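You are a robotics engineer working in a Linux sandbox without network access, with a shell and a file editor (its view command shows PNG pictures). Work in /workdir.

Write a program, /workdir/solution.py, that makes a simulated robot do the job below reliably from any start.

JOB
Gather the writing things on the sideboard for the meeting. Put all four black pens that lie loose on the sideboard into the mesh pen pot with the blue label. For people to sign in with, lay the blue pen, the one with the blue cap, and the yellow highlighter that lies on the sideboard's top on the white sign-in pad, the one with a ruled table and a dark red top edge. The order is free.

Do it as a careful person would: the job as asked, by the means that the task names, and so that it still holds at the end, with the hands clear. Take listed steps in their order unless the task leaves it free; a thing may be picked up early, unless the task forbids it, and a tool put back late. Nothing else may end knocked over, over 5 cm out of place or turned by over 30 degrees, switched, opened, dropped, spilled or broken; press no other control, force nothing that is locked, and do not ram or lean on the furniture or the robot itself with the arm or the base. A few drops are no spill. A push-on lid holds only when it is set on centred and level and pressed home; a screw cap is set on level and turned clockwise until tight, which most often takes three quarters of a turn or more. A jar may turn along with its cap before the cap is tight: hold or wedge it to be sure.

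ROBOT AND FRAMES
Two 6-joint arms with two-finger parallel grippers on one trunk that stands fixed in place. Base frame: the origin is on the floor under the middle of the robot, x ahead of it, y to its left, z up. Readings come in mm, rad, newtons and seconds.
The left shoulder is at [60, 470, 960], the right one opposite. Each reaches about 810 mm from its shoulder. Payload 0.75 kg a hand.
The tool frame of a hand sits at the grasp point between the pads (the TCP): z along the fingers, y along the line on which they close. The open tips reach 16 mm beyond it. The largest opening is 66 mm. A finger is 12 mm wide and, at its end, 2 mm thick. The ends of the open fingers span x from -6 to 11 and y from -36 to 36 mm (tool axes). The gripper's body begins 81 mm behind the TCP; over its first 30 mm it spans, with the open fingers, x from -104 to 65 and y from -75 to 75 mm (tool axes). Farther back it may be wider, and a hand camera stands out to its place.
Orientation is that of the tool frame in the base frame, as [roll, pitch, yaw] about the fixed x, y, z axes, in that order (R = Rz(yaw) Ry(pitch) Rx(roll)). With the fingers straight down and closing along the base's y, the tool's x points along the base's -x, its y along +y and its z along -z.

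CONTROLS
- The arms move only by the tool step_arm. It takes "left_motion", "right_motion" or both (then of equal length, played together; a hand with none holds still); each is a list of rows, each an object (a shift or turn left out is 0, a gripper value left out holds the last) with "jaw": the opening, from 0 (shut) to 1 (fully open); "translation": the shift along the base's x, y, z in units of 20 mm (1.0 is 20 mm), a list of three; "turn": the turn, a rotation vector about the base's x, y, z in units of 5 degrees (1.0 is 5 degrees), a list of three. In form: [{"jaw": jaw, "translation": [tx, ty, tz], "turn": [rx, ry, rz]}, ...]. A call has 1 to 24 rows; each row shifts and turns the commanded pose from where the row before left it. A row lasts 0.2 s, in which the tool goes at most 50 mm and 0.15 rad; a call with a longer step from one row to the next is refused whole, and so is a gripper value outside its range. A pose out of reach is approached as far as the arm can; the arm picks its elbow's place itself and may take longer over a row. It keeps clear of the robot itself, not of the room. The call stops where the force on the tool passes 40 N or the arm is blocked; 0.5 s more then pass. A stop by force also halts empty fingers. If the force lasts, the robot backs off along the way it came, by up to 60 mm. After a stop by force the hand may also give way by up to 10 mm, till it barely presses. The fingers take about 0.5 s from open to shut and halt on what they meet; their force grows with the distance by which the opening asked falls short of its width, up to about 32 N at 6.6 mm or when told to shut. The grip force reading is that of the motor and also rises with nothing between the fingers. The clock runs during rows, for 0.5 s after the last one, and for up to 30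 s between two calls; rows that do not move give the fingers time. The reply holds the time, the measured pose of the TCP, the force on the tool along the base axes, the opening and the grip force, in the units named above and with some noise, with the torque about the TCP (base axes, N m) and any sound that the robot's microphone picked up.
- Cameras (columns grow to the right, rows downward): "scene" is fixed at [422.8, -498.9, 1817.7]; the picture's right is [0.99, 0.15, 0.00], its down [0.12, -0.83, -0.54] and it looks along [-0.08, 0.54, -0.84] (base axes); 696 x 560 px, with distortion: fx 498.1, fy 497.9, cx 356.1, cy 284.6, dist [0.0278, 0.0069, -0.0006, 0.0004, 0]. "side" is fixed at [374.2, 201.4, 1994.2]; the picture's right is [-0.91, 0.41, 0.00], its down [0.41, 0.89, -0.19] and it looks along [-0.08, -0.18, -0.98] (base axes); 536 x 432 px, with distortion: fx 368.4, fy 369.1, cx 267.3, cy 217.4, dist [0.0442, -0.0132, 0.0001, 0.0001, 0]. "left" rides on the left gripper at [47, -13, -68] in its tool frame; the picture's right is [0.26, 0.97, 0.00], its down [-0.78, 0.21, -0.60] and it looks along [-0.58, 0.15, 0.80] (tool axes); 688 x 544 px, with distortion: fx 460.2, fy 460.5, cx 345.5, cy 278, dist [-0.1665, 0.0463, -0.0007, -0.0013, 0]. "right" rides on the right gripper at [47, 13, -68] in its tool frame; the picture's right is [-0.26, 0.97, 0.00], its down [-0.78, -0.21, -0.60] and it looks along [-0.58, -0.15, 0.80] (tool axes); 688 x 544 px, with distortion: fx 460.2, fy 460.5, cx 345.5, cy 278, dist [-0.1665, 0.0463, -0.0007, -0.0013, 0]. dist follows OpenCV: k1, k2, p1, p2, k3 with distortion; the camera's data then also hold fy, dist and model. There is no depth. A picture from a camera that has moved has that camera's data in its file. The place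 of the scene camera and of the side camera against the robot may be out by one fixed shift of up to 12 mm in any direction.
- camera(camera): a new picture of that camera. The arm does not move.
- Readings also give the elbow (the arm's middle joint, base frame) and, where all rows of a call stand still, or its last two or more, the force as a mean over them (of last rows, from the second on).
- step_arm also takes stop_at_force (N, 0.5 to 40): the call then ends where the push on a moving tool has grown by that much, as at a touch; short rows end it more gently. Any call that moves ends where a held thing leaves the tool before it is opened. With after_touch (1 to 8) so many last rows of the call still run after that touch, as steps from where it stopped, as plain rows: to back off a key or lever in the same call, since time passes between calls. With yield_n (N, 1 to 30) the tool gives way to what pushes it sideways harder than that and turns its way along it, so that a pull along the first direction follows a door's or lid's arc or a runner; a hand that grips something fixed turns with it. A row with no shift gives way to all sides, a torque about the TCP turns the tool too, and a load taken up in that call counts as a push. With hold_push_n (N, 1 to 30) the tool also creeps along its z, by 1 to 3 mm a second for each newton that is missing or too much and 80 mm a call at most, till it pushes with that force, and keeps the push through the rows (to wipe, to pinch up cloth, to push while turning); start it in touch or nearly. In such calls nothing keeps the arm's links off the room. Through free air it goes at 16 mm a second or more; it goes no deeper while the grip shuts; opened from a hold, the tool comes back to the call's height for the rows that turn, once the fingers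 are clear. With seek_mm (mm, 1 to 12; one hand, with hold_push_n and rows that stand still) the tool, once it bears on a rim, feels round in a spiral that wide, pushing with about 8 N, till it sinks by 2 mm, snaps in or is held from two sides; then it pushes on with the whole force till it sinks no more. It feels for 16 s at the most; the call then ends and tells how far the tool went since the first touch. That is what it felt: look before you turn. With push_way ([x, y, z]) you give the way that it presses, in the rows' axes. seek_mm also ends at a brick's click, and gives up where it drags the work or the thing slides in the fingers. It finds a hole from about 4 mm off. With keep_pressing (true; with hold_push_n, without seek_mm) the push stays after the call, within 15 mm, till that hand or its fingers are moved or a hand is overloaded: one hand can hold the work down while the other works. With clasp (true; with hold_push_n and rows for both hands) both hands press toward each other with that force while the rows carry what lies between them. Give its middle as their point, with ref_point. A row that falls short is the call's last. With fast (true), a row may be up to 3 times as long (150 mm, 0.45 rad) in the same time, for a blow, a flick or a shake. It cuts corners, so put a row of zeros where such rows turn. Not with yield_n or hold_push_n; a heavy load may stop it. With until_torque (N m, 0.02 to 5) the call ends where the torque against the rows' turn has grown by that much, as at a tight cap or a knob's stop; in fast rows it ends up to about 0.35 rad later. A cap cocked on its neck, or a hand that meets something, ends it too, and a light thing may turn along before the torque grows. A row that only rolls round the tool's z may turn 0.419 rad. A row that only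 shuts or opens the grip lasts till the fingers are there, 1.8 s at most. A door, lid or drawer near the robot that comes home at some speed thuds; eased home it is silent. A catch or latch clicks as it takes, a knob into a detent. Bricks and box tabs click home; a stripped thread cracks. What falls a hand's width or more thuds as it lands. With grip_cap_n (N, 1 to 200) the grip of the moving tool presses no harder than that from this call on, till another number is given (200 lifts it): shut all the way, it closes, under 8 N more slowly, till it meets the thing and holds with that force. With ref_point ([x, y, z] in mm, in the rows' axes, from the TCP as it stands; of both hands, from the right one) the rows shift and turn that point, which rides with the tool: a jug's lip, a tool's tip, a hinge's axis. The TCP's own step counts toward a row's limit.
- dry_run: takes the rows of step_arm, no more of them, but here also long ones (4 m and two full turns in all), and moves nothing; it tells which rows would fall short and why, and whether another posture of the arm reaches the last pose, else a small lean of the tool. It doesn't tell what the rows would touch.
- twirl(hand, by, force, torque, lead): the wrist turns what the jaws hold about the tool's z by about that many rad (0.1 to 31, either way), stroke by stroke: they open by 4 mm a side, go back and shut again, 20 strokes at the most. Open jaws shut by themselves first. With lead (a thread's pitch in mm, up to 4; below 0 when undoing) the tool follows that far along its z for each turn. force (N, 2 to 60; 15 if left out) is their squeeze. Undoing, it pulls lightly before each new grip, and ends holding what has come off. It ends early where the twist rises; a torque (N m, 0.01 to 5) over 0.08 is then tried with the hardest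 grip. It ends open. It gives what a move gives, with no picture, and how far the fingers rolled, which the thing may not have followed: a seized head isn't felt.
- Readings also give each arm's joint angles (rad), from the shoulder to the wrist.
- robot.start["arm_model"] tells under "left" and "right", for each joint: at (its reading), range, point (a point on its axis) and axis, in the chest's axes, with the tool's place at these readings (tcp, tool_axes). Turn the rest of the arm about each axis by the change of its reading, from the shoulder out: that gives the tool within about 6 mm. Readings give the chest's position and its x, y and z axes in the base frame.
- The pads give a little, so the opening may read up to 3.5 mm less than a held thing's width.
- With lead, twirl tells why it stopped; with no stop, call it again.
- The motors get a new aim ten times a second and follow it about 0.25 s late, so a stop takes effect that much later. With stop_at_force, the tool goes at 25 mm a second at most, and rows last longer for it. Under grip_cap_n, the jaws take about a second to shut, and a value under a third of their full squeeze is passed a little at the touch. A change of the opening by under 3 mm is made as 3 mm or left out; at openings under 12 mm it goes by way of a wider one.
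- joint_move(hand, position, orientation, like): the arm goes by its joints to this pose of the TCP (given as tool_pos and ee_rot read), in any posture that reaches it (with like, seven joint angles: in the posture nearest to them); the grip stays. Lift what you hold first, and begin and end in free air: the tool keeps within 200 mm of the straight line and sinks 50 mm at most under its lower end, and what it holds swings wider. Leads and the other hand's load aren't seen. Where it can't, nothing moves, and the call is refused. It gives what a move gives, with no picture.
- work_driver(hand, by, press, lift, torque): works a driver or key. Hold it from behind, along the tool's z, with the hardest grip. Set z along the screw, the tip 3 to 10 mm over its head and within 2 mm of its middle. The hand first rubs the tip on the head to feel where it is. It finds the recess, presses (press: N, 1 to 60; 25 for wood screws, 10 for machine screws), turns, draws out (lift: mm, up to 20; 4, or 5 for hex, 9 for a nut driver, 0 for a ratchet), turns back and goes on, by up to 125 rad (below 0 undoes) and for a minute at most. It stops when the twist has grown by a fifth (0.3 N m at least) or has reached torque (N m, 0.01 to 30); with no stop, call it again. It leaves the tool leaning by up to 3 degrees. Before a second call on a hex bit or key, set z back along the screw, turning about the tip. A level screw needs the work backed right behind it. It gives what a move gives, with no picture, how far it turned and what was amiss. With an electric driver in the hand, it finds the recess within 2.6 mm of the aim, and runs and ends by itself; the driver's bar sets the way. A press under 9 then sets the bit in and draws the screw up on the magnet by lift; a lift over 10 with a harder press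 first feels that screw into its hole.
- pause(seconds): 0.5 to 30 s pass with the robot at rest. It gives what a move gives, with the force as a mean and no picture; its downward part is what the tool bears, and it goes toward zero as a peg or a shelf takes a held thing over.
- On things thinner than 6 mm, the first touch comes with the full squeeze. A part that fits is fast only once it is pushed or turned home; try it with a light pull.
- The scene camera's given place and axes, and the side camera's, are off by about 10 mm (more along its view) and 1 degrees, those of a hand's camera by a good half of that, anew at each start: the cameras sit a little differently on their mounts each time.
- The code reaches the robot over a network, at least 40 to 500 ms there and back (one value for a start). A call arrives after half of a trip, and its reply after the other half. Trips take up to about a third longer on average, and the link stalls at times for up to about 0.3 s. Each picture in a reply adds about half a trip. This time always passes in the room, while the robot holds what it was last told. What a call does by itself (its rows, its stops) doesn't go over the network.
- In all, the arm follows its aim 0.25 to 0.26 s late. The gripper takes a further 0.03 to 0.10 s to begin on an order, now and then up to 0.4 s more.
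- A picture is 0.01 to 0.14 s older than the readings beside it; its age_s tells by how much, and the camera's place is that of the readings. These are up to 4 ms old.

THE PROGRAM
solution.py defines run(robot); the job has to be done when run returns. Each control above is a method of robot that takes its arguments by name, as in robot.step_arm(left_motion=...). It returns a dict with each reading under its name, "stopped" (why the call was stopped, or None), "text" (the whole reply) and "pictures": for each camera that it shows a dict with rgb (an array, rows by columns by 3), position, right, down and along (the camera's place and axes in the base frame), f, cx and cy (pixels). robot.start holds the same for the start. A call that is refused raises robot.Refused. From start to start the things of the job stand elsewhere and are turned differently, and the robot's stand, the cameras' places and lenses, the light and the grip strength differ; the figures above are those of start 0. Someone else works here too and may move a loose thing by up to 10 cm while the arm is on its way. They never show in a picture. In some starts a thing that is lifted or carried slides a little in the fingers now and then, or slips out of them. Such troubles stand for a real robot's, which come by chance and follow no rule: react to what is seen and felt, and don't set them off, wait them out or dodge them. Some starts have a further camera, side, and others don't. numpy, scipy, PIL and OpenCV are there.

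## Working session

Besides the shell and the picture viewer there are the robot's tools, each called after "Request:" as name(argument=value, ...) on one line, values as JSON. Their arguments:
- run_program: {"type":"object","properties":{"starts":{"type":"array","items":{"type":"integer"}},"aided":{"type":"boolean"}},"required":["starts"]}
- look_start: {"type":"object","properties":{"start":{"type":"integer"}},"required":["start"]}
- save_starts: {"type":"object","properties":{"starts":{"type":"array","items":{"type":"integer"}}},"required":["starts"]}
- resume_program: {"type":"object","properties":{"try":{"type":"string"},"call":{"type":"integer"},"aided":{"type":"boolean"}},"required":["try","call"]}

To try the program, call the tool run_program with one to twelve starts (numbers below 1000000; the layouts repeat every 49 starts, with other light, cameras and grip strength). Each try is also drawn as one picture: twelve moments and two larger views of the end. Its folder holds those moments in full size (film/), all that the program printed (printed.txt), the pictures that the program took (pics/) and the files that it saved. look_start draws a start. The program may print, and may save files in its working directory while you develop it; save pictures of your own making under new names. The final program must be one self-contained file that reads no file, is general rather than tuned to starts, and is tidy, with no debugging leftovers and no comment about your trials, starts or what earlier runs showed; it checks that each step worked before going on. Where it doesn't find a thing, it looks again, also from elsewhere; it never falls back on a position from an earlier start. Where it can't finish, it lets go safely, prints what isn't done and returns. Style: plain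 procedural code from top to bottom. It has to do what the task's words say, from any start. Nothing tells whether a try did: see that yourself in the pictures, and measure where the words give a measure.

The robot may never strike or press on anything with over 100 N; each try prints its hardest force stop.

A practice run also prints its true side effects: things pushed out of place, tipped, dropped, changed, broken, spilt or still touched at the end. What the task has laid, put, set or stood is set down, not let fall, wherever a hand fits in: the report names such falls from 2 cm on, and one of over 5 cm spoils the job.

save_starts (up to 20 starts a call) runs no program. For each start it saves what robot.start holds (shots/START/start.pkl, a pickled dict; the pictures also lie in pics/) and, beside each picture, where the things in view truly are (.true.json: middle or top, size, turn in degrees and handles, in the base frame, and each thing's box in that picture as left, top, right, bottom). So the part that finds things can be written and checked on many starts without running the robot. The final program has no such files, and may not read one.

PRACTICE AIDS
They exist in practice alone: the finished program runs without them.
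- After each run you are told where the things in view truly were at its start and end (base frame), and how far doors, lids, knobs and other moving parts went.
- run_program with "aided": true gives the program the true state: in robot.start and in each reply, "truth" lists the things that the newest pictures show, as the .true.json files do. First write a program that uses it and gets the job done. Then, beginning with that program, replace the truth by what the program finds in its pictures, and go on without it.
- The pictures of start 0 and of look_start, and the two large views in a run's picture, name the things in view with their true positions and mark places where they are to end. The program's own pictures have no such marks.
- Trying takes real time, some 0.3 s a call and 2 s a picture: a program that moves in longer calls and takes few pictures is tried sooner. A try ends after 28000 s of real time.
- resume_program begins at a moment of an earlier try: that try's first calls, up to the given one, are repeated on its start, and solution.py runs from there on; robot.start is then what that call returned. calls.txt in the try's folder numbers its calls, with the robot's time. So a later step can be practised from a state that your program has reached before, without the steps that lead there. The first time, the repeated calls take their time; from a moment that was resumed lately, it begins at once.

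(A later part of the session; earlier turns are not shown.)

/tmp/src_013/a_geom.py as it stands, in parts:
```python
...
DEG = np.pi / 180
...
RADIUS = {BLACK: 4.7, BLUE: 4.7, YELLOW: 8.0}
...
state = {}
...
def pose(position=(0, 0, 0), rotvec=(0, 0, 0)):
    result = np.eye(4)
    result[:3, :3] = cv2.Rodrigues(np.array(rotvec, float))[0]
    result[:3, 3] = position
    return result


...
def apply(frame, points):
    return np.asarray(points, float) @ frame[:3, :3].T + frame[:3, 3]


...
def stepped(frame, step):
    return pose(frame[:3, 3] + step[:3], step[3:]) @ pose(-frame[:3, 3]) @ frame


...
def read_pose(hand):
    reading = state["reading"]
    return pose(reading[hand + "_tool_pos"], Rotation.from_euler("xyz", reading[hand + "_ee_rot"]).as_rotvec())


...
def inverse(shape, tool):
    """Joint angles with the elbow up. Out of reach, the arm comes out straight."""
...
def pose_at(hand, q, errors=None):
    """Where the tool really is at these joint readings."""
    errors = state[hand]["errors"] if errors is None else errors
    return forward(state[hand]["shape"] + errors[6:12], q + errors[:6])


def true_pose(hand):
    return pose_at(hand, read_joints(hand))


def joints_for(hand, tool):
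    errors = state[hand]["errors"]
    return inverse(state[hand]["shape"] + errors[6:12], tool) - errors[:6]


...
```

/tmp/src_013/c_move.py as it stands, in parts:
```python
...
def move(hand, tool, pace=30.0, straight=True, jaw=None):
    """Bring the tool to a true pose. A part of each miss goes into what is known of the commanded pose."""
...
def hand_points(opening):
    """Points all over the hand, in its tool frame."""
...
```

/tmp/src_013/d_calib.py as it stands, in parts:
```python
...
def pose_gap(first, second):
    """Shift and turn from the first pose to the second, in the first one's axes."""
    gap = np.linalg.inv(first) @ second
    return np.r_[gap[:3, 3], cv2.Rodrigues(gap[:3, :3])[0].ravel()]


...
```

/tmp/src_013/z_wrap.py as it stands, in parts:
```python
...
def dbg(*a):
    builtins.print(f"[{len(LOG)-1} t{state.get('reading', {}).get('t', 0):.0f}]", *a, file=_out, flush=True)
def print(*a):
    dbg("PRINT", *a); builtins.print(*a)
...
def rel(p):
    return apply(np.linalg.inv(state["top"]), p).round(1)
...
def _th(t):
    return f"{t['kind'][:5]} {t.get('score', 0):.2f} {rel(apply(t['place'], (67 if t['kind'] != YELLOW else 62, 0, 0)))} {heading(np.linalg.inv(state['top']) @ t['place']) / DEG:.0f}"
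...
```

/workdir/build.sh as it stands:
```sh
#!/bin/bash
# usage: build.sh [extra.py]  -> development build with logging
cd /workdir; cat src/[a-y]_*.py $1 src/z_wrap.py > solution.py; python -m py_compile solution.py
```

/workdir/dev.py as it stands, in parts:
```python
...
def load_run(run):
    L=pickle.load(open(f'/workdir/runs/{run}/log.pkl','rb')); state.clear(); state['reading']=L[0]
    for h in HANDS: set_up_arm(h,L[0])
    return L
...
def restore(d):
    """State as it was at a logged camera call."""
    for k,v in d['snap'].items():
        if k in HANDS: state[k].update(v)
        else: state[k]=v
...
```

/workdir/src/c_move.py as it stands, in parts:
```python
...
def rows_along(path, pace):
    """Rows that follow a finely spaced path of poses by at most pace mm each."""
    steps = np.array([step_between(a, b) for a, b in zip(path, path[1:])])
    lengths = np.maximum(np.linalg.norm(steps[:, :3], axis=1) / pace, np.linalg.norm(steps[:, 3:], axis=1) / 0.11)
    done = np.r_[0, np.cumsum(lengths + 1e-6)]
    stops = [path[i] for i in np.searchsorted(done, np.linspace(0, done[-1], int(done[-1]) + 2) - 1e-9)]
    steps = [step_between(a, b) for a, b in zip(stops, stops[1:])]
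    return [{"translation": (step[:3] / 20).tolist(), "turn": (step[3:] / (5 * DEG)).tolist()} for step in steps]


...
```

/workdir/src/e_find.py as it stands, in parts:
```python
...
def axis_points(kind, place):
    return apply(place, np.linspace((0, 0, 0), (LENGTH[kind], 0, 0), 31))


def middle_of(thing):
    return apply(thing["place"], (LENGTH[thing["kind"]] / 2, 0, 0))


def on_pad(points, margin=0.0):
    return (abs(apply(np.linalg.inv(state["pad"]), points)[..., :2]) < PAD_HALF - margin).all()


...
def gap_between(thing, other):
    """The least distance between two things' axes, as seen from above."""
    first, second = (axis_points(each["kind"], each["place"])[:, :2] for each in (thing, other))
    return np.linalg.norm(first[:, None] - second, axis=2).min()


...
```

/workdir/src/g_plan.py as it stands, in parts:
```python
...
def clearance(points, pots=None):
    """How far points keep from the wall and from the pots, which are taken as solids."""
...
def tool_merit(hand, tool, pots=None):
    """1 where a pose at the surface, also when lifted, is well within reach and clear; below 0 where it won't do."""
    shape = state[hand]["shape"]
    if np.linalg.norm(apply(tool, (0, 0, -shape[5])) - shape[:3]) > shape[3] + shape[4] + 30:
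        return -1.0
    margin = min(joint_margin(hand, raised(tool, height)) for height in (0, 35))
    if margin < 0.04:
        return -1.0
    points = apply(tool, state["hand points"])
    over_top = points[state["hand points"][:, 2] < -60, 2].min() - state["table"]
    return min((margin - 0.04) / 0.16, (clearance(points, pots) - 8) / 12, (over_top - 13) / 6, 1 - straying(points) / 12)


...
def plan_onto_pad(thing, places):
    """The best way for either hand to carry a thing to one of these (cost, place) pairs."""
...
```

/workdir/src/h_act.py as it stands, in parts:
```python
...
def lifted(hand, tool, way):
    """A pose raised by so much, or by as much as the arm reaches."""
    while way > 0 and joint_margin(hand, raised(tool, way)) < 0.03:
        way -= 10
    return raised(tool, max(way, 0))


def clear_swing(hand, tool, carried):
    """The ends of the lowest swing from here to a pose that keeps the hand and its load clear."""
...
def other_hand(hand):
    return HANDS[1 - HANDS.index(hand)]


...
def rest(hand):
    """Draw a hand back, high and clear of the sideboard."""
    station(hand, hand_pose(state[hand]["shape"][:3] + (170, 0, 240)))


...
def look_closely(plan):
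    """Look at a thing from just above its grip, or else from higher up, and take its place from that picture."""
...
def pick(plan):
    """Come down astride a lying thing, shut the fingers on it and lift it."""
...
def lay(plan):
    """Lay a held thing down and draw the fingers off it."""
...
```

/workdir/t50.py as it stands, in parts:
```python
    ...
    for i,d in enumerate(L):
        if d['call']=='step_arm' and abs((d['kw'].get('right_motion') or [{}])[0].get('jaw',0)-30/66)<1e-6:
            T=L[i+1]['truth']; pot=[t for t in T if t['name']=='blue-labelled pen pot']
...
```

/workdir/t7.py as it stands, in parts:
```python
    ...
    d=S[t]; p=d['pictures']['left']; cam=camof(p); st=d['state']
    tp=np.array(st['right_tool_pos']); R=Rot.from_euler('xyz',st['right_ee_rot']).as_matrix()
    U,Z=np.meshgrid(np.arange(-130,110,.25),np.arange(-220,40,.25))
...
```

```bash
cd /workdir && cat > fault.py <<'E'


# development only: injected faults
_rng = None
_faults = {"slip": 0, "pivot": 0, "move": 0, "pot": 0}
_busy = [False]
def _init():
    global _rng
    if _rng is None:
        _rng = np.random.default_rng(int(abs(state["robot"].start["pictures"]["scene"]["position"][0] * 10)))
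        _faults.update(FAULTS)
_carry_out, _travel, _insert = carry_out, travel, insert
def _free_spots(thing):
    top = np.linalg.inv(state["top"])
    boxes = [(-148.5, 148.5, -105, 105), (-31, 165, -367, -293), (-150, 150, 135, 365), (-25, 45, 610, 675)]
    for _ in range(400):
        a = _rng.uniform(0, 2 * np.pi); d = _rng.uniform(35, 100) * np.array([np.cos(a), np.sin(a), 0])
        place = pose(d) @ thing["place"] @ pose((70, 0, 0), (0, 0, _rng.choice([0, _rng.uniform(-.6, .6)]))) @ pose((-70, 0, 0))
        t = dict(thing, place=place); q = apply(top, axis_points(t["kind"], place)); r = RADIUS[t["kind"]] + 5
        if any(((q[:, 0] > a - r) & (q[:, 0] < b + r) & (q[:, 1] > c - r) & (q[:, 1] < d + r)).any() for a, b, c, d in boxes): continue
        if q[15, 0] < -125 or q[:, 0].max() > 170: continue
        if any(np.linalg.norm(axis_points(t["kind"], place)[:, :2] - o["at"], axis=1).min() < 50 + r for o in state["pots"]): continue
        if any(gap_between(t, o) < 15 for o in state["things"] if o is not thing): continue
        yield place
def carry_out(plan):
    _init(); thing = plan["thing"]
    if _faults["move"] and not on_pad(middle_of(thing)) and _rng.random() < 0.5:
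        for place in itertools.islice(_free_spots(thing), 4):
            fake = plan_onto_pad(thing, [(0, place)])
            if fake and fake["merit"] > -0.3:
                _faults["move"] -= 1; _busy[0] = True
                dbg("FAULT move", _th(thing), "->", _th(dict(thing, place=place)))
                rest(other_hand(fake["hand"])); fake["thing"] = look_closely(fake); pick(fake); lay(fake); rest(fake["hand"])
                state["things"][-1] = thing; _busy[0] = False
                break
    _carry_out(plan)
def insert(plan):
    if _faults["pot"] and _rng.random() < 0.5:
        _faults["pot"] -= 1; a = _rng.uniform(0.6, 2.2); d = _rng.uniform(25, 55) * np.array([np.cos(a), np.sin(a)])
        dbg("FAULT pot belief", d); state["pots"][0]["at"] = state["pots"][0]["at"] + d
    _insert(plan)
def travel(hand, tool, carried=np.zeros((0, 3)), jaw=None):
    if len(carried) and not _busy[0]:
        robot = state["robot"]
        if _faults["slip"] and _rng.random() < 0.3:
            _faults["slip"] -= 1
            start, end = clear_swing(hand, tool, carried); share = _rng.uniform(0, 0.7)
            move(hand, start); move(hand, pose_at(hand, joints_for(hand, start) * (1 - share) + share * joints_for(hand, end)), straight=False)
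            dbg("FAULT slip at", rel(true_pose(hand)[:3, 3]), share)
            robot.step_arm(**{hand + "_motion": [{"jaw": 0.5}, {}, {}, {"jaw": 0}, {}]})
        elif _faults["pivot"] and tool[2, 3] > state["table"] + 150 and _rng.random() < 0.5:
            _faults["pivot"] -= 1
            here = true_pose(hand); up = lifted(hand, here, _rng.uniform(0, 50)); move(hand, up)
            r = robot.step_arm(**{hand + "_motion": [{"jaw": 0}, {}, {}, {}]}, grip_cap_n=1)
            r2 = robot.step_arm(**{hand + "_motion": [{"jaw": 0}, {}]}, grip_cap_n=200)
            dbg("FAULT pivot", r[hand + "_finger_force"], r[hand + "_opening"], r2[hand + "_finger_force"], r2[hand + "_opening"])
    _travel(hand, tool, carried, jaw)
_seen_grip = seen_grip
def seen_grip(view, tool, grip):
    g = _seen_grip(view, tool, grip); dbg("  seen grip", g is not grip, pose_gap(np.linalg.inv(grip), np.linalg.inv(g)) * (1, 1, 1, 57, 57, 57)); return g
E
(cat fault.py; echo 'FAULTS = {"slip": 1, "pivot": 2, "move": 1, "pot": 1}') > /tmp/f.py && ./build.sh /tmp/f.py
```

```text
(no output)
```

Request:
run_program(starts=[2,3,5,8], aided=true)

```text
start 2: the program ran to its end; ended at 465 s after 273 calls; force stops 0; side effects: none; picture: runs/014_start2/film.png
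truly, at the start (base frame, mm): gel pen middle [530.0, -276.0, 905.0], turned 88.0 degrees; blue-labelled pen pot middle [447.0, -403.0, 949.0], turned -99.0 degrees; gel pen middle [519.0, -261.0, 905.0], turned 90.0 degrees; gel pen middle [499.0, -237.0, 905.0], turned 90.0 degrees; gel pen middle [513.0, -225.0, 905.0], turned 91.0 degrees; gel pen middle [447.0, 47.0, 905.0], turned -90.0 degrees; sign-in pad middle [560.0, -71.0, 904.0], turned -90.0 degrees; highlighter middle [441.0, 347.0, 908.0], turned -90.0 degrees; highlighter cap middle [393.0, 347.0, 909.0], turned -90.0 degrees; start key middle [562.0, 551.0, 919.0], slid to -0.0 (shut 0.0, open 2.0); second key middle [562.0, 570.0, 919.0], slid to -0.0 (shut 0.0, open 2.0); minute key middle [562.0, 589.0, 919.0], slid to -0.0 (shut 0.0, open 2.0); digital timer middle [570.0, 570.0, 909.0], turned -90.0 degrees; pen cap middle [561.0, -237.0, 906.0], turned 90.0 degrees; left drawer middle [493.0, 535.0, 788.0], slid to 36.0 (shut 0.0, open 230.0); pen cap middle [384.0, 47.0, 906.0], turned -90.0 degrees
truly, at the end (base frame, mm): gel pen middle [452.0, -421.0, 971.0], turned -106.0 degrees; blue-labelled pen pot middle [447.0, -403.0, 949.0], turned -99.0 degrees; gel pen middle [465.0, -402.0, 971.0], turned -130.0 degrees; gel pen middle [463.0, -386.0, 979.0], turned -125.0 degrees; gel pen middle [461.0, -414.0, 972.0], turned -122.0 degrees; gel pen middle [564.0, -108.0, 913.0], turned -90.0 degrees; sign-in pad middle [561.0, -70.0, 904.0], turned -90.0 degrees; highlighter middle [512.0, -38.0, 916.0], turned -120.0 degrees; pen cap middle [425.0, -388.0, 930.0], turned -125.0 degrees; pen cap middle [421.0, -400.0, 921.0], turned -106.0 degrees; pen cap middle [432.0, -393.0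, 921.0], turned -122.0 degrees; pen cap middle [437.0, -379.0, 921.0], turned -130.0 degrees; printed paper slip middle [467.0, -558.0, 881.0], its own corners [[450.0, -533.0, 880.0], [450.0, -583.0, 880.0], [484.0, -583.0, 880.0], [484.0, -533.0, 880.0]], 100% lying open; guest sign middle [627.0, -401.0, 1029.0], turned -90.0 degrees; chair sign middle [627.0, -401.0, 1014.0], turned -90.0 degrees; observer sign middle [627.0, -401.0, 998.0], turned -90.0 degrees
truly, parts that move: start key slides from 0 (shut) to 2 (open) mm: -0 at the start, -0 to -0 on the way, -0 at the end; second key slides from 0 (shut) to 2 (open) mm: -0 at the start, -0 to -0 on the way, -0 at the end; minute key slides from 0 (shut) to 2 (open) mm: -0 at the start, -0 to -0 on the way, -0 at the end; left drawer slides from 0 (shut) to 230 (open) mm: 36 at the start, 36 to 36 on the way, 36 at the end; middle drawer slides from 0 (shut) to 230 (open) mm: 0 at the start, 0 to 0 on the way, 0 at the end
Trying again, as the black pen isn't where it was.
Trying again, as the black pen isn't in the fingers.
The job is done.

start 3: the program ran to its end; ended at 405 s after 230 calls; force stops 0; side effects: none; picture: runs/014_start3/film.png
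truly, at the start (base frame, mm): gel pen middle [530.0, -276.0, 905.0], turned 88.0 degrees; blue-labelled pen pot middle [454.0, -394.0, 949.0], turned 93.0 degrees; gel pen middle [519.0, -261.0, 905.0], turned 90.0 degrees; gel pen middle [499.0, -237.0, 905.0], turned 90.0 degrees; gel pen middle [513.0, -225.0, 905.0], turned 91.0 degrees; gel pen middle [447.0, 47.0, 905.0], turned -90.0 degrees; sign-in pad middle [560.0, -71.0, 904.0], turned -90.0 degrees; highlighter middle [441.0, 347.0, 908.0], turned -90.0 degrees; highlighter cap middle [393.0, 347.0, 909.0], turned -90.0 degrees; start key middle [562.0, 551.0, 919.0], slid to -0.0 (shut 0.0, open 2.0); second key middle [562.0, 570.0, 919.0], slid to -0.0 (shut 0.0, open 2.0); minute key middle [562.0, 588.0, 919.0], slid to -0.0 (shut 0.0, open 2.0); digital timer middle [570.0, 570.0, 909.0], turned -90.0 degrees; pen cap middle [561.0, -237.0, 906.0], turned 90.0 degrees; pen cap middle [384.0, 47.0, 906.0], turned -90.0 degrees; pen cap middle [575.0, -224.0, 906.0], turned 91.0 degrees
truly, at the end (base frame, mm): gel pen middle [473.0, -397.0, 971.0], turned -151.0 degrees; blue-labelled pen pot middle [454.0, -394.0, 949.0], turned 93.0 degrees; gel pen middle [463.0, -401.0, 971.0], turned -158.0 degrees; gel pen middle [457.0, -410.0, 970.0], turned -87.0 degrees; gel pen middle [449.0, -417.0, 973.0], turned -91.0 degrees; gel pen middle [565.0, -130.0, 913.0], turned -90.0 degrees; sign-in pad middle [560.0, -71.0, 904.0], turned -90.0 degrees; highlighter middle [512.0, -49.0, 916.0], turned -135.0 degrees; pen cap middle [426.0, -393.0, 921.0], turned -91.0 degrees; pen cap middle [431.0, -383.0, 920.0], turned -87.0 degrees; pen cap middle [440.0, -373.0, 921.0], turned -158.0 degrees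; pen cap middle [451.0, -368.0, 921.0], turned -151.0 degrees; printed paper slip middle [467.0, -558.0, 881.0], its own corners [[450.0, -533.0, 880.0], [450.0, -583.0, 880.0], [484.0, -583.0, 880.0], [484.0, -533.0, 880.0]], 100% lying open; guest sign middle [627.0, -401.0, 1029.0], turned -90.0 degrees; chair sign middle [627.0, -401.0, 1014.0], turned -90.0 degrees; observer sign middle [627.0, -401.0, 998.0], turned -90.0 degrees
truly, parts that move: start key slides from 0 (shut) to 2 (open) mm: -0 at the start, -0 to -0 on the way, -0 at the end; second key slides from 0 (shut) to 2 (open) mm: -0 at the start, -0 to -0 on the way, -0 at the end; minute key slides from 0 (shut) to 2 (open) mm: -0 at the start, -0 to -0 on the way, -0 at the end; left drawer slides from 0 (shut) to 230 (open) mm: 36 at the start, 36 to 36 on the way, 36 at the end; middle drawer slides from 0 (shut) to 230 (open) mm: 0 at the start, 0 to 0 on the way, 0 at the end
Trying again, as the right arm was stopped in row 4 (right hand): the held thing left the tool; the commanded pose is now the measured one.
Trying again, as the right arm was stopped in row 7 (right hand): the held thing left the tool; the commanded pose is now the measured one.
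The job is done.

start 5: the program ran to its end; ended at 442 s after 257 calls; force stops 0; side effects: none; picture: runs/014_start5/film.png
truly, at the start (base frame, mm): gel pen middle [480.0, -326.0, 905.0], turned 88.0 degrees; blue-labelled pen pot middle [400.0, -412.0, 949.0], turned -47.0 degrees; gel pen middle [469.0, -311.0, 905.0], turned 90.0 degrees; gel pen middle [449.0, -287.0, 905.0], turned 90.0 degrees; gel pen middle [463.0, -275.0, 905.0], turned 91.0 degrees; gel pen middle [397.0, -3.0, 905.0], turned -90.0 degrees; sign-in pad middle [510.0, -121.0, 904.0], turned -90.0 degrees; highlighter middle [391.0, 297.0, 908.0], turned -90.0 degrees; highlighter cap middle [343.0, 297.0, 909.0], turned -90.0 degrees; start key middle [512.0, 501.0, 919.0], slid to -0.0 (shut 0.0, open 2.0); second key middle [512.0, 520.0, 919.0], slid to -0.0 (shut 0.0, open 2.0); minute key middle [512.0, 538.0, 919.0], slid to -0.0 (shut 0.0, open 2.0); digital timer middle [520.0, 520.0, 909.0], turned -90.0 degrees; pen cap middle [334.0, -3.0, 906.0], turned -90.0 degrees; pen cap middle [511.0, -287.0, 906.0], turned 90.0 degrees; pen cap middle [614.0, -250.0, 1015.0], turned -92.0 degrees
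truly, at the end (base frame, mm): gel pen middle [443.0, -409.0, 974.0], turned -95.0 degrees; blue-labelled pen pot middle [425.0, -395.0, 949.0], turned -48.0 degrees; gel pen middle [441.0, -387.0, 970.0], turned 35.0 degrees; gel pen middle [435.0, -402.0, 973.0], turned -88.0 degrees; gel pen middle [432.0, -392.0, 974.0], turned -115.0 degrees; gel pen middle [515.0, -169.0, 913.0], turned -90.0 degrees; sign-in pad middle [511.0, -121.0, 904.0], turned -90.0 degrees; highlighter middle [482.0, -96.0, 916.0], turned -131.0 degrees; pen cap middle [400.0, -403.0, 921.0], turned -88.0 degrees; pen cap middle [399.0, -392.0, 921.0], turned -115.0 degrees; pen cap middle [410.0, -410.0, 921.0], turned -95.0 degrees; pen cap middle [405.0, -381.0, 920.0], turned 35.0 degrees; guest sign middle [577.0, -451.0, 1029.0], turned -90.0 degrees; chair sign middle [577.0, -451.0, 1014.0], turned -90.0 degrees; observer sign middle [577.0, -451.0, 998.0], turned -90.0 degrees; second key middle [512.0, 520.0, 919.0], slid to -0.0 (shut 0.0, open 2.0)
truly, parts that move: start key slides from 0 (shut) to 2 (open) mm: -0 at the start, -0 to -0 on the way, -0 at the end; second key slides from 0 (shut) to 2 (open) mm: -0 at the start, -0 to -0 on the way, -0 at the end; minute key slides from 0 (shut) to 2 (open) mm: -0 at the start, -0 to -0 on the way, -0 at the end; left drawer slides from 0 (shut) to 230 (open) mm: 36 at the start, 36 to 36 on the way, 36 at the end; middle drawer slides from 0 (shut) to 230 (open) mm: 0 at the start, 0 to 0 on the way, 0 at the end
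Trying again, as the black pen isn't where it was.
Trying again, as the highlighter isn't in the fingers.
The job is done.

start 8: the program ran to its end; ended at 456 s after 265 calls; force stops 0; side effects: none; picture: runs/014_start8/film.png
truly, at the start (base frame, mm): gel pen middle [530.0, -276.0, 905.0], turned 88.0 degrees; blue-labelled pen pot middle [446.0, -360.0, 949.0], turned -77.0 degrees; gel pen middle [519.0, -261.0, 905.0], turned 90.0 degrees; gel pen middle [499.0, -237.0, 905.0], turned 90.0 degrees; gel pen middle [513.0, -225.0, 905.0], turned 91.0 degrees; gel pen middle [447.0, 47.0, 905.0], turned -90.0 degrees; sign-in pad middle [560.0, -71.0, 904.0], turned -90.0 degrees; highlighter middle [441.0, 347.0, 908.0], turned -90.0 degrees; highlighter cap middle [393.0, 347.0, 909.0], turned -90.0 degrees; start key middle [562.0, 551.0, 919.0], slid to -0.0 (shut 0.0, open 2.0); pen cap middle [384.0, 47.0, 906.0], turned -90.0 degrees; second key middle [562.0, 570.0, 919.0], slid to -0.0 (shut 0.0, open 2.0); pen cap middle [561.0, -237.0, 906.0], turned 90.0 degrees; minute key middle [562.0, 589.0, 919.0], slid to -0.0 (shut 0.0, open 2.0); digital timer middle [570.0, 570.0, 909.0], turned -90.0 degrees; pen cap middle [575.0, -224.0, 906.0], turned 91.0 degrees
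truly, at the end (base frame, mm): gel pen middle [470.0, -351.0, 977.0], turned -111.0 degrees; blue-labelled pen pot middle [446.0, -360.0, 949.0], turned -77.0 degrees; gel pen middle [467.0, -375.0, 976.0], turned -79.0 degrees; gel pen middle [460.0, -364.0, 970.0], turned -99.0 degrees; gel pen middle [459.0, -355.0, 976.0], turned 155.0 degrees; gel pen middle [565.0, -105.0, 913.0], turned -90.0 degrees; sign-in pad middle [561.0, -71.0, 904.0], turned -90.0 degrees; highlighter middle [512.0, -37.0, 916.0], turned -119.0 degrees; pen cap middle [423.0, -370.0, 920.0], turned -99.0 degrees; pen cap middle [437.0, -374.0, 921.0], turned -79.0 degrees; pen cap middle [431.0, -354.0, 920.0], turned 155.0 degrees; pen cap middle [443.0, -352.0, 921.0], turned -111.0 degrees; printed paper slip middle [467.0, -558.0, 881.0], its own corners [[450.0, -533.0, 880.0], [450.0, -583.0, 880.0], [484.0, -583.0, 880.0], [484.0, -533.0, 880.0]], 100% lying open
truly, parts that move: start key slides from 0 (shut) to 2 (open) mm: -0 at the start, -0 to -0 on the way, -0 at the end; second key slides from 0 (shut) to 2 (open) mm: -0 at the start, -0 to -0 on the way, -0 at the end; minute key slides from 0 (shut) to 2 (open) mm: -0 at the start, -0 to -0 on the way, -0 at the end; left drawer slides from 0 (shut) to 230 (open) mm: 36 at the start, 36 to 36 on the way, 36 at the end; middle drawer slides from 0 (shut) to 230 (open) mm: 0 at the start, 0 to 0 on the way, 0 at the end
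Trying again, as the black pen isn't in the fingers.
Trying again, as the black pen isn't where it was.
The job is done.
```

```bash
cd /workdir && for s in 2 3 5 8; do echo == $s; grep "FAULT\|PRINT\|seen grip\|   !" runs/014_start$s/out.txt | sed 's/array//g; s/  */ /g' | cut -c1-170; done; grep "pots\|TRUE.*labelled" runs/014_start5/out.txt | grep -v "False), (" | sed 's/array//g; s/  */ /g' | cut -c1-170
```

```text
== 2
[48 t89] FAULT move black 0.61 [ -29.6 -206.2 4.7] -2 -> black 0.61 [-108.5 -229.3 4.7] -2
[72 t126] PRINT Trying again, as the black pen isn't where it was.
[82 t144] FAULT pot belief [-8.99 32.53]
[84 t147] FAULT slip at [-161.2 -228.2 117.1] 0.00866600852624415
[89 t158] PRINT Trying again, as the black pen isn't in the fingers.
[148 t256] seen grip True [ 1.5 -0. -0. 0. 0. 0. ]
[151 t257] FAULT pivot 2.1 9.7 21.2 8.7
[153 t261] seen grip True [ 1.75 -0. -3.83 -0. -1.99 -0. ]
[175 t297] seen grip True [ 1.5 -0. 0. 0. 0. 0. ]
[195 t324] FAULT pivot 2.2 9.7 21.2 8.7
[200 t337] seen grip True [ 3. -0. -3. 0. 0. 0.]
[222 t373] seen grip True [ 1.5 -0. 1.5 0. 0. 0. ]
[273 t465] PRINT The job is done.
== 3
[48 t92] FAULT move black 0.61 [ -29.1 -206. 4.7] -2 -> black 0.61 [ -99.8 -231.3 4.7] -2
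[57 t105] ! stopped in row 4 (right hand): the held thing left the tool; the commanded pose is now the measured one []
[57 t106] PRINT Trying again, as the right arm was stopped in row 4 (right hand): the held thing left the tool; the commanded pose is now the measured one.
[89 t154] ! stopped in row 7 (right hand): the held thing left the tool; the commanded pose is now the measured one []
[91 t160] PRINT Trying again, as the right arm was stopped in row 7 (right hand): the held thing left the tool; the commanded pose is now the measured one.
[107 t192] seen grip True [ 0. 0. -0. 0. 0. 0.]
[129 t230] seen grip True [ 1.5 0. -1.5 0. 0. 0. ]
[152 t268] seen grip True [0. 0. 0. 0. 0. 0.]
[170 t296] FAULT pot belief [35.2 35.54]
[175 t306] seen grip True [1.5 0. 0. 0. 0. 0. ]
[179 t311] seen grip True [-1.68 0.16 0.68 -0. 1.94 -0.45]
[230 t405] PRINT The job is done.
== 5
[67 t118] FAULT move black 0.58 [ -28.4 -206.8 4.7] -2 -> black 0.58 [ -28.3 -121.9 4.7] -2
[93 t165] PRINT Trying again, as the black pen isn't where it was.
[106 t191] FAULT pot belief [25.39 23.41]
[109 t192] FAULT pivot 3.4 9.5 32.9 8.5
[112 t201] seen grip True [-0. -0. -1.5 0. 0. 0. ]
[115 t203] FAULT pivot 3.4 9.5 33.1 8.5
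[117 t206] seen grip True [ 3. -0. -1.5 0. 0. 0. ]
[139 t244] seen grip True [ 1.75 -0. -3.83 -0. -1.99 -0. ]
[163 t283] seen grip True [ 0.24 -0. -3.64 0. -1.99 0. ]
[186 t320] seen grip True [ 0. -0. -1.5 0. 0. 0. ]
[205 t353] FAULT slip at [-41.3 252.4 68.1] 0.4297505281077262
[209 t361] PRINT Trying again, as the highlighter isn't in the fingers.
[257 t442] PRINT The job is done.
== 8
[59 t110] FAULT slip at [ -58.7 -144.1 55.3] 0.29100172678021996
[63 t116] PRINT Trying again, as the black pen isn't in the fingers.
[84 t146] FAULT move black 0.68 [ -27.7 -206.2 4.7] -2 -> black 0.68 [-114.7 -214. 4.7] -21
[107 t183] PRINT Trying again, as the black pen isn't where it was.
[119 t203] FAULT pot belief [ 6.19 34.15]
[122 t211] seen grip True [ 3. 0. -0. 0. 0. 0.]
[124 t212] seen grip True [ 1.62 0. 6.17 -0. 3.98 -0. ]
[146 t250] seen grip True [ 4.75 -0. -3.73 -0. -1.99 -0. ]
[169 t290] seen grip True [ 6.21 -0. 7.35 0. 3.98 0. ]
[213 t362] seen grip True [ 1.5 -0. 0. 0. 0. 0. ]
[265 t456] PRINT The job is done.
[0 t0] TRUE gel pen [ -30 -205 5] y88 t90; blue-labelled [-110 -291 49] y-47 t0; gel pen [ -41 -190 5] y90 t90; gel pen [ -61 -166 5] y90 t90; gel pen [ -47 -154 5] y91 t
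[50 t96] pots [(([-110., -290.]), True), (([ 144., -148.]), True)]
[86 t147] TRUE blue-labelled [ -84 -275 49] y-48 t0
[96 t173] pots [(([ -82., -274.]), True), (([ 144., -148.]), True)]
[112 t201] pots [(([ -84.6, -276.6]), True), (([ 144., -148.]), True)]
[117 t206] pots [(([ -84.6, -276.6]), True), (([ 144., -148.]), True)]
[121 t211] pots [(([ -84.6, -276.6]), True), (([ 144., -148.]), True)]
[139 t244] pots [(([ -84.6, -276.6]), True), (([ 144., -148.]), True)]
[143 t248] pots [(([ -84.6, -276.6]), True), (([ 144., -148.]), True)]
[163 t283] pots [(([ -84.6, -276.6]), True), (([ 144., -148.]), True)]
[167 t288] pots [(([ -84.6, -276.6]), True), (([ 144., -148.]), True)]
[186 t320] pots [(([ -84.6, -276.6]), True), (([ 144., -148.]), True)]
[190 t325] pots [(([ -84.6, -276.6]), True), (([ 144., -148.]), True)]
[254 t433] pots [(([ -84.6, -276.6]), True), (([ 144., -148.]), True)]
```

```bash
cd /workdir && awk -F'[][ ]' '$2>=48 && $2<=107' runs/014_start3/out.txt | grep -v "   pots" | sed 's/array//g; s/  */ /g' | cut -c1-200; echo; awk -F'[][ ]' '$2>=67 && $2<=90' runs/014_start5/out.txt | grep -v "   pots" | sed 's/array//g; s/  */ /g' | cut -c1-200
```

```text
[48 t92] notice right black 0.91 [ -40. -191.1 4.7] 0|black 0.85 [ -60.1 -167.3 4.7] 1|black 0.81 [ -45.9 -155.6 4.7] 0|black 0.61 [ -29.1 -206. 4.7] -2 known 6
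[48 t92] PLAN ('right', 'black 0.61 [ -29.1 -206. 4.7] -2', 'pad', 'black 0.61 [-56.5 -84. 12.7] 0', 0.6, 70, ([ 0., 8., -7.]))
[48 t92] FAULT move black 0.61 [ -29.1 -206. 4.7] -2 -> black 0.61 [ -99.8 -231.3 4.7] -2
[49 t96] move right [ -83.7 -161.4 86.9] err [ 0.6 -0.8 0.1] dq [-2 4 -7 0 7 -3] F [-11 -9 -2] open 66.1
[50 t96] notice right black 0.85 [ -39.4 -191.9 4.7] 0|black 0.82 [ -59.2 -168.1 4.7] 1|black 0.57 [ -45.3 -157.1 4.7] -0|black 0.47 [ -28.6 -206.6 4.7] -2 known 6
[51 t99] jaw right 15.570506187725853 15.1 0.1
[52 t99] TRUE minute taker s [ 67 -330 51] y-90 t0; speaker sign [ 67 -330 67] y-90 t0
[52 t100] move right [ -42.6 -203.2 47.8] err [-0.1 0.6 -0.1] dq [ 0 2 -3 2 2 6] F [5 4 5] open 15.1
[53 t101] move right [ -42.6 -203.2 38.8] err [-0.1 0.1 0.1] dq [ 0 -1 1 1 -2 -1] F [5 3 6] open 15.1
[54 t102] move right [ -42.6 -203.2 30.8] err [-0.4 -0.4 0.2] dq [ 0 -3 5 0 -3 -1] F [0 0 5] open 15.1
[55 t104] move right [ -42.6 -203.2 16.3] err [ 0. -1. 3.] dq [ 0 -5 0 -3 4 -2] F [ 8 3 10] open 14.5
[56 t104] TRUE gel pen [ -30 -208 5] y90 t90
[56 t105] jaw right 0 8.4 27.9
[57 t105] ! stopped in row 4 (right hand): the held thing left the tool; the commanded pose is now the measured one []
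[57 t106] PRINT Trying again, as the right arm was stopped in row 4 (right hand): the held thing left the tool; the commanded pose is now the measured one.
[58 t108] move right [ -44.9 -203.5 55.4] err [ 2.1 0.7 11.6] dq [ 0 -15 -14 -2 4 1] F [ -2 -2 -10] open 0.0
[59 t110] move right [-139.3 -145.8 173.6] err [1.5 0.4 9.2] dq [ 1 -1 -29 -5 14 6] F [19 13 7] open 65.8
[60 t110] notice right black 0.91 [ -40.1 -190.5 4.7] 1|black 0.86 [ -60.1 -167.1 4.7] 1|black 0.81 [ -46.1 -155.5 4.7] 0|black 0.61 [ -29.7 -210.2 4.7] -1 known 6
[60 t110] PLAN ('right', 'black 0.61 [ -29.7 -210.2 4.7] -1', 'pad', 'black 0.61 [-56.5 -84. 12.7] 0', 0.47, 70, ([ 0., 8., -7.]))
[61 t114] move right [ -97.8 -186.6 87.5] err [0.7 1.1 6.9] dq [ 0 -8 -10 3 5 -3] F [2 3 6] open 65.8
[62 t114] notice right black 0.93 [ -39.5 -191.1 4.7] 1|black 0.87 [ -59.6 -167.8 4.7] 1|black 0.73 [ -29. -210.7 4.7] -1|black 0.50 [ -45.9 -156.4 4.7] 0 known 6
[63 t117] jaw right 18.43541908198675 18.6 0.1
[64 t118] move right [ -25.3 -209.8 47.1] err [1. 0.3 4.4] dq [-2 -6 -5 6 1 -6] F [-18 -8 -2] open 18.6
[65 t120] move right [ -25.3 -209.8 38.1] err [ 0.1 -0.4 2.8] dq [ 0 -11 10 -4 -11 1] F [4 1 7] open 18.6
[66 t121] move right [ -25.3 -209.8 30.1] err [-0.4 0.6 3.3] dq [ 0 -7 -1 5 2 4] F [4 2 6] open 18.6
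[67 t122] move right [ -25.3 -209.8 14.1] err [1. 0.1 2.4] dq [ 1 -2 -4 -4 1 6] F [ 7 3 10] open 18.6
[68 t123] jaw right 0 8.4 28.3
[69 t123] TRUE gel pen [ -31 -208 31] y88 t90
[69 t126] move right [ -24.5 -209.1 40.9] err [-0.7 0.5 1.2] dq [ 0 -3 1 3 1 -1] F [-1 0 -9] open 8.4
[70 t126] TRUE gel pen [ -31 -208 47] y88 t90
[70 t127] move right [ -25.2 -208.5 57.2] err [-0.1 -0. 1. ] dq [ 0 -2 1 -1 0 0] F [-2 -1 -9] open 8.4
[71 t127] TRUE gel pen [-58 -83 47] y90 t90; black pen pot [ 143 -148 49] y-90 t0
[71 t128] move right [-52.8 -82.5 57.2] err [0.2 0.3 0.9] dq [ 2 0 -2 -4 0 2] F [-20 -17 -6] open 8.4
[72 t128] TRUE gel pen [-58 -83 42] y90 t90
[72 t130] move right [-52.8 -82.5 53.1] err [-0. 0.8 0.8] dq [ 1 -1 -1 0 -1 -1] F [14 12 5] open 8.4
[73 t130] TRUE gel pen [-58 -84 31] y90 t90
[73 t131] move right [-52.8 -82.5 42.1] err [ 0.3 -0.7 -0.3] dq [-1 2 -4 -1 4 3] F [0 1 4] open 8.4
[74 t131] TRUE gel pen [-58 -83 19] y90 t90
[74 t132] move right [-52.8 -82.5 33.1] err [ 0.2 0.1 -2.4] dq [-1 2 5 3 -7 0] F [16 13 3] open 8.4
[75 t132] TRUE gel pen [-59 -84 14] y90 t90
[75 t134] move right [-52.8 -82.5 24.6] err [-0.4 -0.7 0.7] dq [-1 -2 1 1 3 -3] F [-2 -2 4] open 8.4
[76 t135] jaw right 17.4 17.1 0.0
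[77 t137] move right [-52.8 -82.9 69.3] err [-0.3 0.3 3.4] dq [ 0 -4 -4 1 4 -1] F [ -4 -3 -10] open 17.4
[78 t138] move right [-112.9 -72.4 104.4] err [-1.2 -0. 0.4] dq [ 2 -6 8 -2 -4 0] F [21 17 6] open 66.1
[79 t138] notice right black 0.61 [-57.5 -82.5 12.7] 4|black 0.49 [ -45.4 -156.3 4.7] -1 known 6
[79 t138] PLAN ('right', 'black 0.61 [-57.5 -82.5 12.7] 4', 'pot', 'black 0.61 [ -96.4 -310.1 85.3] 165', 0.95, 24, ([ 0., 35., 0.]))
[80 t143] move left [-217.8 136.8 262.7] err [ 3.6 1. -3.2] dq [ 5 10 -7 5 7 1] F [-12 13 -10] open 66.1
[81 t145] move right [-149.2 -77.6 77.7] err [-0.3 -0. 1. ] dq [-2 -1 -4 8 5 -9] F [13 14 1] open 66.1
[82 t145] notice right black 0.60 [-57.3 -83.4 12.7] 4|black 0.56 [ -45.4 -152.6 4.7] 5 known 6
[83 t148] jaw right 19.4 19.1 0.1
[84 t149] move right [-104.4 -86.8 54.5] err [0. 0.6 0.4] dq [ 1 -1 1 -1 -3 6] F [1 3 7] open 19.1
[85 t150] move right [-104.4 -86.8 45.5] err [ 0.3 -0.4 -0.2] dq [-1 -2 5 -5 -7 10] F [1 2 6] open 19.1
[86 t152] move right [-104.4 -86.8 37.5] err [ 0.2 -0.1 0.1] dq [ 0 -1 2 -6 -2 5] F [3 2 6] open 19.1
[87 t153] move right [-104.4 -86.8 23. ] err [0.7 0.1 1.8] dq [ 0 -1 -4 -1 4 -3] F [0 2 8] open 19.1
[88 t154] jaw right 0 8.7 27.9
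[89 t154] TRUE gel pen [-62 -83 13] y94 t90
[89 t154] ! stopped in row 7 (right hand): the held thing left the tool; the commanded pose is now the measured one []
[90 t158] jaw right 20 20.0 0.0
[91 t160] move right [-104. -86.1 89.6] err [ 1. 2.1 10.3] dq [ 0 -14 -9 5 -3 -2] F [ 1 2 -8] open 20.0
[91 t160] PRINT Trying again, as the right arm was stopped in row 7 (right hand): the held thing left the tool; the commanded pose is now the measured one.
[92 t164] move left [-314. 533. 300.1] err [1. 0.9 2.5] dq [ -3 8 -15 8 9 4] F [10 -2 10] open 66.1
[93 t166] move right [-168.1 -15.8 155.5] err [0.9 1. 7.6] dq [ 2 -6 -14 -4 1 0] F [-14 -21 -12] open 65.8
[94 t166] notice right black 0.67 [-61.7 -79. 12.7] 9|blue 0.38 [-111.3 114.4 4.7] -176 known 6
[94 t166] PLAN ('right', 'black 0.67 [-61.7 -79. 12.7] 9', 'pot', 'black 0.67 [ -96.4 -310.1 85.3] 165', 0.92, 24, ([ 0., 25., 0.]))
[95 t172] move left [-217.8 136.8 262.7] err [1.6 1.7 2.6] dq [ 4 -2 -6 2 4 -3] F [-3 4 0] open 66.1
[96 t174] move right [-153.5 -81. 77.7] err [0.7 1.2 6. ] dq [ 1 -9 -4 -1 -2 2] F [12 14 2] open 65.8
[97 t174] notice right black 0.65 [-61.9 -81.9 12.7] 5|black 0.52 [ -45.2 -152.4 4.7] 5 known 6
[98 t176] jaw right 19.4 19.1 0.0
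[99 t178] move right [-106. -85.9 55. ] err [-0.2 0.9 3.3] dq [ 1 -6 -1 1 -1 -4] F [-12 -12 -2] open 19.1
[100 t179] move right [-106. -85.9 46. ] err [1.9 0.4 4. ] dq [-1 -4 -5 -3 -1 5] F [1 3 6] open 19.1
[101 t180] move right [-106. -85.9 38. ] err [0.7 0.6 3. ] dq [ 0 -4 -3 -1 0 6] F [2 1 6] open 19.1
[102 t182] move right [-106. -85.9 22. ] err [0.4 0.6 2.5] dq [ 1 -5 0 -2 -3 4] F [-5 -3 4] open 19.1
[103 t183] jaw right 0 8.7 27.8
[104 t183] TRUE gel pen [-62 -82 39] y94 t90
[104 t185] move right [-104.9 -86.3 49.5] err [-0.2 0.2 0.5] dq [-1 0 -3 4 3 -4] F [-1 -1 -9] open 8.7
[105 t185] TRUE gel pen [ -79 -272 183] y-39 t156
[106 t191] TRUE gel pen [ -88 -310 200] y-32 t165
[106 t192] move right [ -87.4 -312.6 244.3] err [-0.2 -0.3 1.4] dq [ -6 -1 -8 18 4 -14] F [12 6 5] open 8.7
[107 t192] seen grip True [ 0. 0. -0. 0. 0. 0.]

[67 t118] notice right black 0.82 [-31.6 -82.7 12.7] -1 known 6
[67 t118] PLAN ('right', 'black 0.58 [ -28.4 -206.8 4.7] -2', 'pad', 'black 0.58 [-31.5 -48. 12.7] 0', 0.35, 70, ([180., 0., 7.]))
[67 t118] FAULT move black 0.58 [ -28.4 -206.8 4.7] -2 -> black 0.58 [ -28.3 -121.9 4.7] -2
[69 t127] move right [ -15.7 -206.9 103.2] err [ 1.5 -0.7 -0.3] dq [-3 2 -2 1 -3 -3] F [21 9 4] open 65.9
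[70 t127] notice right black 0.82 [ -61.3 -167.7 4.7] 1|black 0.70 [ -30.2 -206.5 4.7] -2|black 0.64 [ -47.1 -156.1 4.7] 0 known 6
[71 t129] jaw right 19.4 19.0 0.1
[72 t131] move right [ -28. -205. 46.9] err [0.8 0.2 2.8] dq [ 1 0 -9 -2 8 -2] F [2 1 5] open 19.0
[73 t132] move right [ -28. -205. 37.9] err [ 0.2 -0.9 0.4] dq [-4 -2 1 5 -1 -6] F [3 2 7] open 19.0
[74 t133] move right [ -28. -205. 29.9] err [-0.3 -0. 0.6] dq [-1 -4 4 3 -3 0] F [4 0 6] open 19.0
[75 t134] move right [ -28. -205. 15.4] err [ 0.1 -0. 1. ] dq [ 0 0 -3 -1 5 -1] F [2 1 8] open 19.0
[76 t135] jaw right 0 8.3 33.1
[77 t135] TRUE gel pen [ -31 -203 28] y88 t90
[77 t137] move right [ -27.9 -204.4 40.8] err [-1.3 0.7 -2.3] dq [ 1 4 1 3 2 -2] F [ 0 -1 -9] open 8.3
[78 t137] TRUE gel pen [ -32 -204 43] y88 t90
[78 t138] move right [ -29.2 -203.6 56.6] err [-1. -0.6 -2.2] dq [ 0 -4 13 0 -11 5] F [ -1 -1 -11] open 8.3
[79 t138] TRUE gel pen [ -29 -121 47] y88 t90
[79 t140] move right [ -26.1 -120.5 56.5] err [-1. -0.8 1.5] dq [-1 -7 7 1 -2 -2] F [-20 -13 -4] open 8.3
[80 t140] TRUE gel pen [ -28 -120 35] y88 t90
[80 t141] move right [ -26.1 -120.5 44.9] err [0.1 0.6 1.3] dq [ 1 -2 -1 0 0 -1] F [4 2 7] open 8.3
[81 t141] TRUE gel pen [ -28 -119 24] y87 t90
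[81 t142] move right [ -26.1 -120.5 33.9] err [0.4 0.8 0.8] dq [ 1 3 -8 0 6 3] F [4 4 7] open 8.3
[82 t142] TRUE gel pen [ -28 -120 15] y88 t90
[82 t143] move right [ -26.1 -120.5 24.9] err [0.6 0.4 0.6] dq [ 1 0 -3 -2 0 1] F [4 4 7] open 8.3
[83 t143] TRUE gel pen [ -29 -119 6] y87 t90
[83 t144] move right [ -26.1 -120.5 16.4] err [-0.6 1. 0.3] dq [ 1 1 -2 4 3 1] F [3 3 8] open 8.3
[84 t145] jaw right 17.4 17.4 0.0
[85 t147] move right [ -26.5 -119.4 61.3] err [-0.2 1.1 0.2] dq [ 2 5 -9 1 9 1] F [ -2 -1 -10] open 17.4
[86 t147] TRUE blue-labelled [ -84 -275 49] y-48 t0
[87 t154] move right [-235.9 -356. 299.9] err [ 0.9 -0.6 0.1] dq [-6 5 -4 4 3 -7] F [13 1 11] open 65.9
[89 t162] move right [ -15.7 -206.9 180.5] err [-0.6 -0.6 -1.2] dq [-1 -6 13 0 -9 -1] F [-19 -7 -9] open 65.9
[90 t163] move right [ -15.7 -206.9 103.2] err [-0.6 -0.9 -3.7] dq [ 0 -1 14 -3 -12 -2] F [9 2 6] open 65.9
```

```bash
cd /workdir && cat > t65.py <<'E'
from dev import *
L=load_run('014_start5'); restore(L[70]); state['hand points']=hand_points(20)
top=np.linalg.inv(state['top'])
for i in (85,86,87):
    d=L[i]; print(i,len(d['kw']['right_motion']),d['t'],d['right_tool_pos'],d['right_contact_force'],d['right_elbow'],d['text'][:200].replace('\n',' | '))
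state['reading']=L[85]; P=read_pose('right')
for i in (86,87):
  for k,r in enumerate(L[i]['kw']['right_motion']):
    P=stepped(P,np.r_[np.array(r.get('translation',[0,0,0]))*20,np.array(r.get('turn',[0,0,0]))*5*DEG])
    q=inverse(state['right']['shape'],P); T=pose_at('right',q); pts=apply(T,hand_points(66))
    print(i,k,apply(top,T[:3,3]).round(),'clear',round(clearance(pts,state['pots'][:1])),'low',round(pts[:,2].min()-state['table']),q.round(2))
E
python t65.py; ls runs/014_start5/film
```

```text
85 6 147.1 [481.6, -239.0, 961.9] [-1.7, -1.2, -9.5] [230.9, -369.9, 1193.0] t: 147.1 | left_tool_pos: [269.7, 458.8, 1202.6] | left_ee_rot: [-3.131, -0.019, 3.128] | left_contact_force: [1.0, -0.4, 1.1] | left_ft_torque: [0.02, -0.01, 0.04] | left_opening: 65.9 | left_finger_force: 0.1 | l
86 24 152.6 [330.3, -450.5, 1174.7] [14.4, 2.0, 10.9] [56.1, -470.1, 1266.2] t: 152.6 | left_tool_pos: [269.6, 458.8, 1202.7] | left_ee_rot: [-3.131, -0.019, 3.128] | left_contact_force: [1.7, 0.0, 0.6] | left_ft_torque: [-0.02, -0.01, 0.0] | left_opening: 65.9 | left_finger_force: 0.1 | le
87 6 154.4 [276.5, -472.8, 1199.3] [12.8, 0.7, 11.2] [11.8, -468.0, 1262.1] t: 154.4 | left_tool_pos: [269.6, 458.9, 1202.8] | left_ee_rot: [-3.131, -0.019, 3.128] | left_contact_force: [0.8, 0.0, 0.3] | left_ft_torque: [0.02, -0.01, -0.01] | left_opening: 65.9 | left_finger_force: 0.1 | l
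86 0 [ -29. -130.   73.] clear 64 low 53 [ 0.5   0.67  0.99 -0.05  1.56 -2.41]
86 1 [ -31. -141.   83.] clear 62 low 64 [ 0.48  0.64  1.01 -0.04  1.57 -2.33]
86 2 [ -33. -152.   94.] clear 52 low 74 [ 0.46  0.61  1.02 -0.04  1.58 -2.25]
86 3 [ -36. -162.  104.] clear 47 low 84 [ 0.44  0.58  1.04 -0.03  1.6  -2.17]
86 4 [ -40. -174.  114.] clear 40 low 95 [ 0.42  0.54  1.05 -0.02  1.61 -2.08]
86 5 [ -44. -184.  124.] clear 35 low 105 [ 0.4   0.51  1.07 -0.01  1.62 -1.99]
86 6 [ -49. -195.  133.] clear 32 low 115 [ 0.37  0.48  1.09 -0.    1.64 -1.91]
86 7 [ -54. -205.  142.] clear 30 low 124 [ 0.35  0.45  1.1   0.    1.65 -1.83]
86 8 [ -60. -216.  152.] clear 40 low 134 [ 0.33  0.41  1.12  0.01  1.66 -1.74]
86 9 [ -65. -226.  160.] clear 48 low 143 [ 0.31  0.38  1.14  0.02  1.67 -1.65]
86 10 [ -71. -235.  169.] clear 54 low 152 [ 0.29  0.35  1.15  0.02  1.68 -1.57]
86 11 [ -78. -244.  177.] clear 62 low 160 [ 0.27  0.32  1.17  0.03  1.7  -1.49]
86 12 [ -86. -254.  186.] clear 71 low 169 [ 0.24  0.28  1.19  0.04  1.71 -1.4 ]
86 13 [ -93. -263.  193.] clear 79 low 177 [ 0.22  0.25  1.2   0.04  1.72 -1.31]
86 14 [-101. -272.  201.] clear 86 low 184 [ 0.2   0.21  1.22  0.05  1.73 -1.23]
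86 15 [-109. -281.  208.] clear 94 low 192 [ 0.18  0.18  1.23  0.05  1.74 -1.14]
86 16 [-118. -289.  215.] clear 101 low 199 [ 0.16  0.15  1.25  0.06  1.76 -1.06]
86 17 [-127. -297.  223.] clear 108 low 206 [ 0.13  0.11  1.27  0.06  1.77 -0.96]
86 18 [-136. -304.  229.] clear 114 low 212 [ 0.11  0.08  1.28  0.06  1.78 -0.88]
86 19 [-146. -311.  235.] clear 120 low 218 [ 0.09  0.04  1.3   0.07  1.79 -0.8 ]
86 20 [-156. -318.  241.] clear 127 low 225 [ 0.07  0.01  1.31  0.07  1.81 -0.7 ]
86 21 [-166. -324.  247.] clear 132 low 230 [ 0.05 -0.02  1.32  0.07  1.82 -0.62]
86 22 [-177. -331.  252.] clear 138 low 236 [ 0.03 -0.06  1.34  0.07  1.84 -0.53]
86 23 [-187. -336.  257.] clear 142 low 240 [ 0.01 -0.09  1.35  0.08  1.85 -0.44]
87 0 [-198. -342.  262.] clear 147 low 245 [-0.01 -0.13  1.36  0.08  1.87 -0.35]
87 1 [-209. -346.  267.] clear 152 low 250 [-0.03 -0.16  1.38  0.08  1.88 -0.27]
87 2 [-220. -350.  271.] clear 156 low 254 [-0.05 -0.19  1.39  0.08  1.9  -0.18]
87 3 [-232. -354.  275.] clear 159 low 257 [-0.07 -0.22  1.4   0.08  1.91 -0.09]
87 4 [-243. -358.  278.] clear 163 low 261 [-0.09 -0.25  1.41  0.08  1.93 -0.  ]
87 5 [-243. -358.  278.] clear 163 low 261 [-0.09 -0.25  1.41  0.08  1.93 -0.  ]
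00_0s.png
01_21s.png
02_43s.png
03_75s.png
04_103s.png
05_133s.png
06_162s.png
07_201s.png
08_257s.png
09_319s.png
10_375s.png
11_442s.png
```

```bash
cd /workdir && python - <<'E'
import pickle
L=pickle.load(open('runs/014_start5/log.pkl','rb'))
rows=L[86]['kw']['right_motion']
open('solution.py','w').write(f'''
ROWS={rows!r}
def pot(r): return [(t["centre"],t["yaw"]) for t in r.get("truth") or [] if "labelled" in t["name"]]
def run(robot):
    for k in range(0,14):
        r=robot.step_arm(right_motion=ROWS[k:k+1])
        c=robot.camera(camera="scene")
        print(k,r["right_tool_pos"],r["right_contact_force"],pot(c))
''')
E
sed -n 84,90p runs/014_start5/calls.txt | cut -c1-150
```

```text
84 145.3 s step_arm
85 147.1 s step_arm
86 152.6 s step_arm
87 154.4 s step_arm
88 159.8 s step_arm
89 161.6 s step_arm
90 163.0 s step_arm
```

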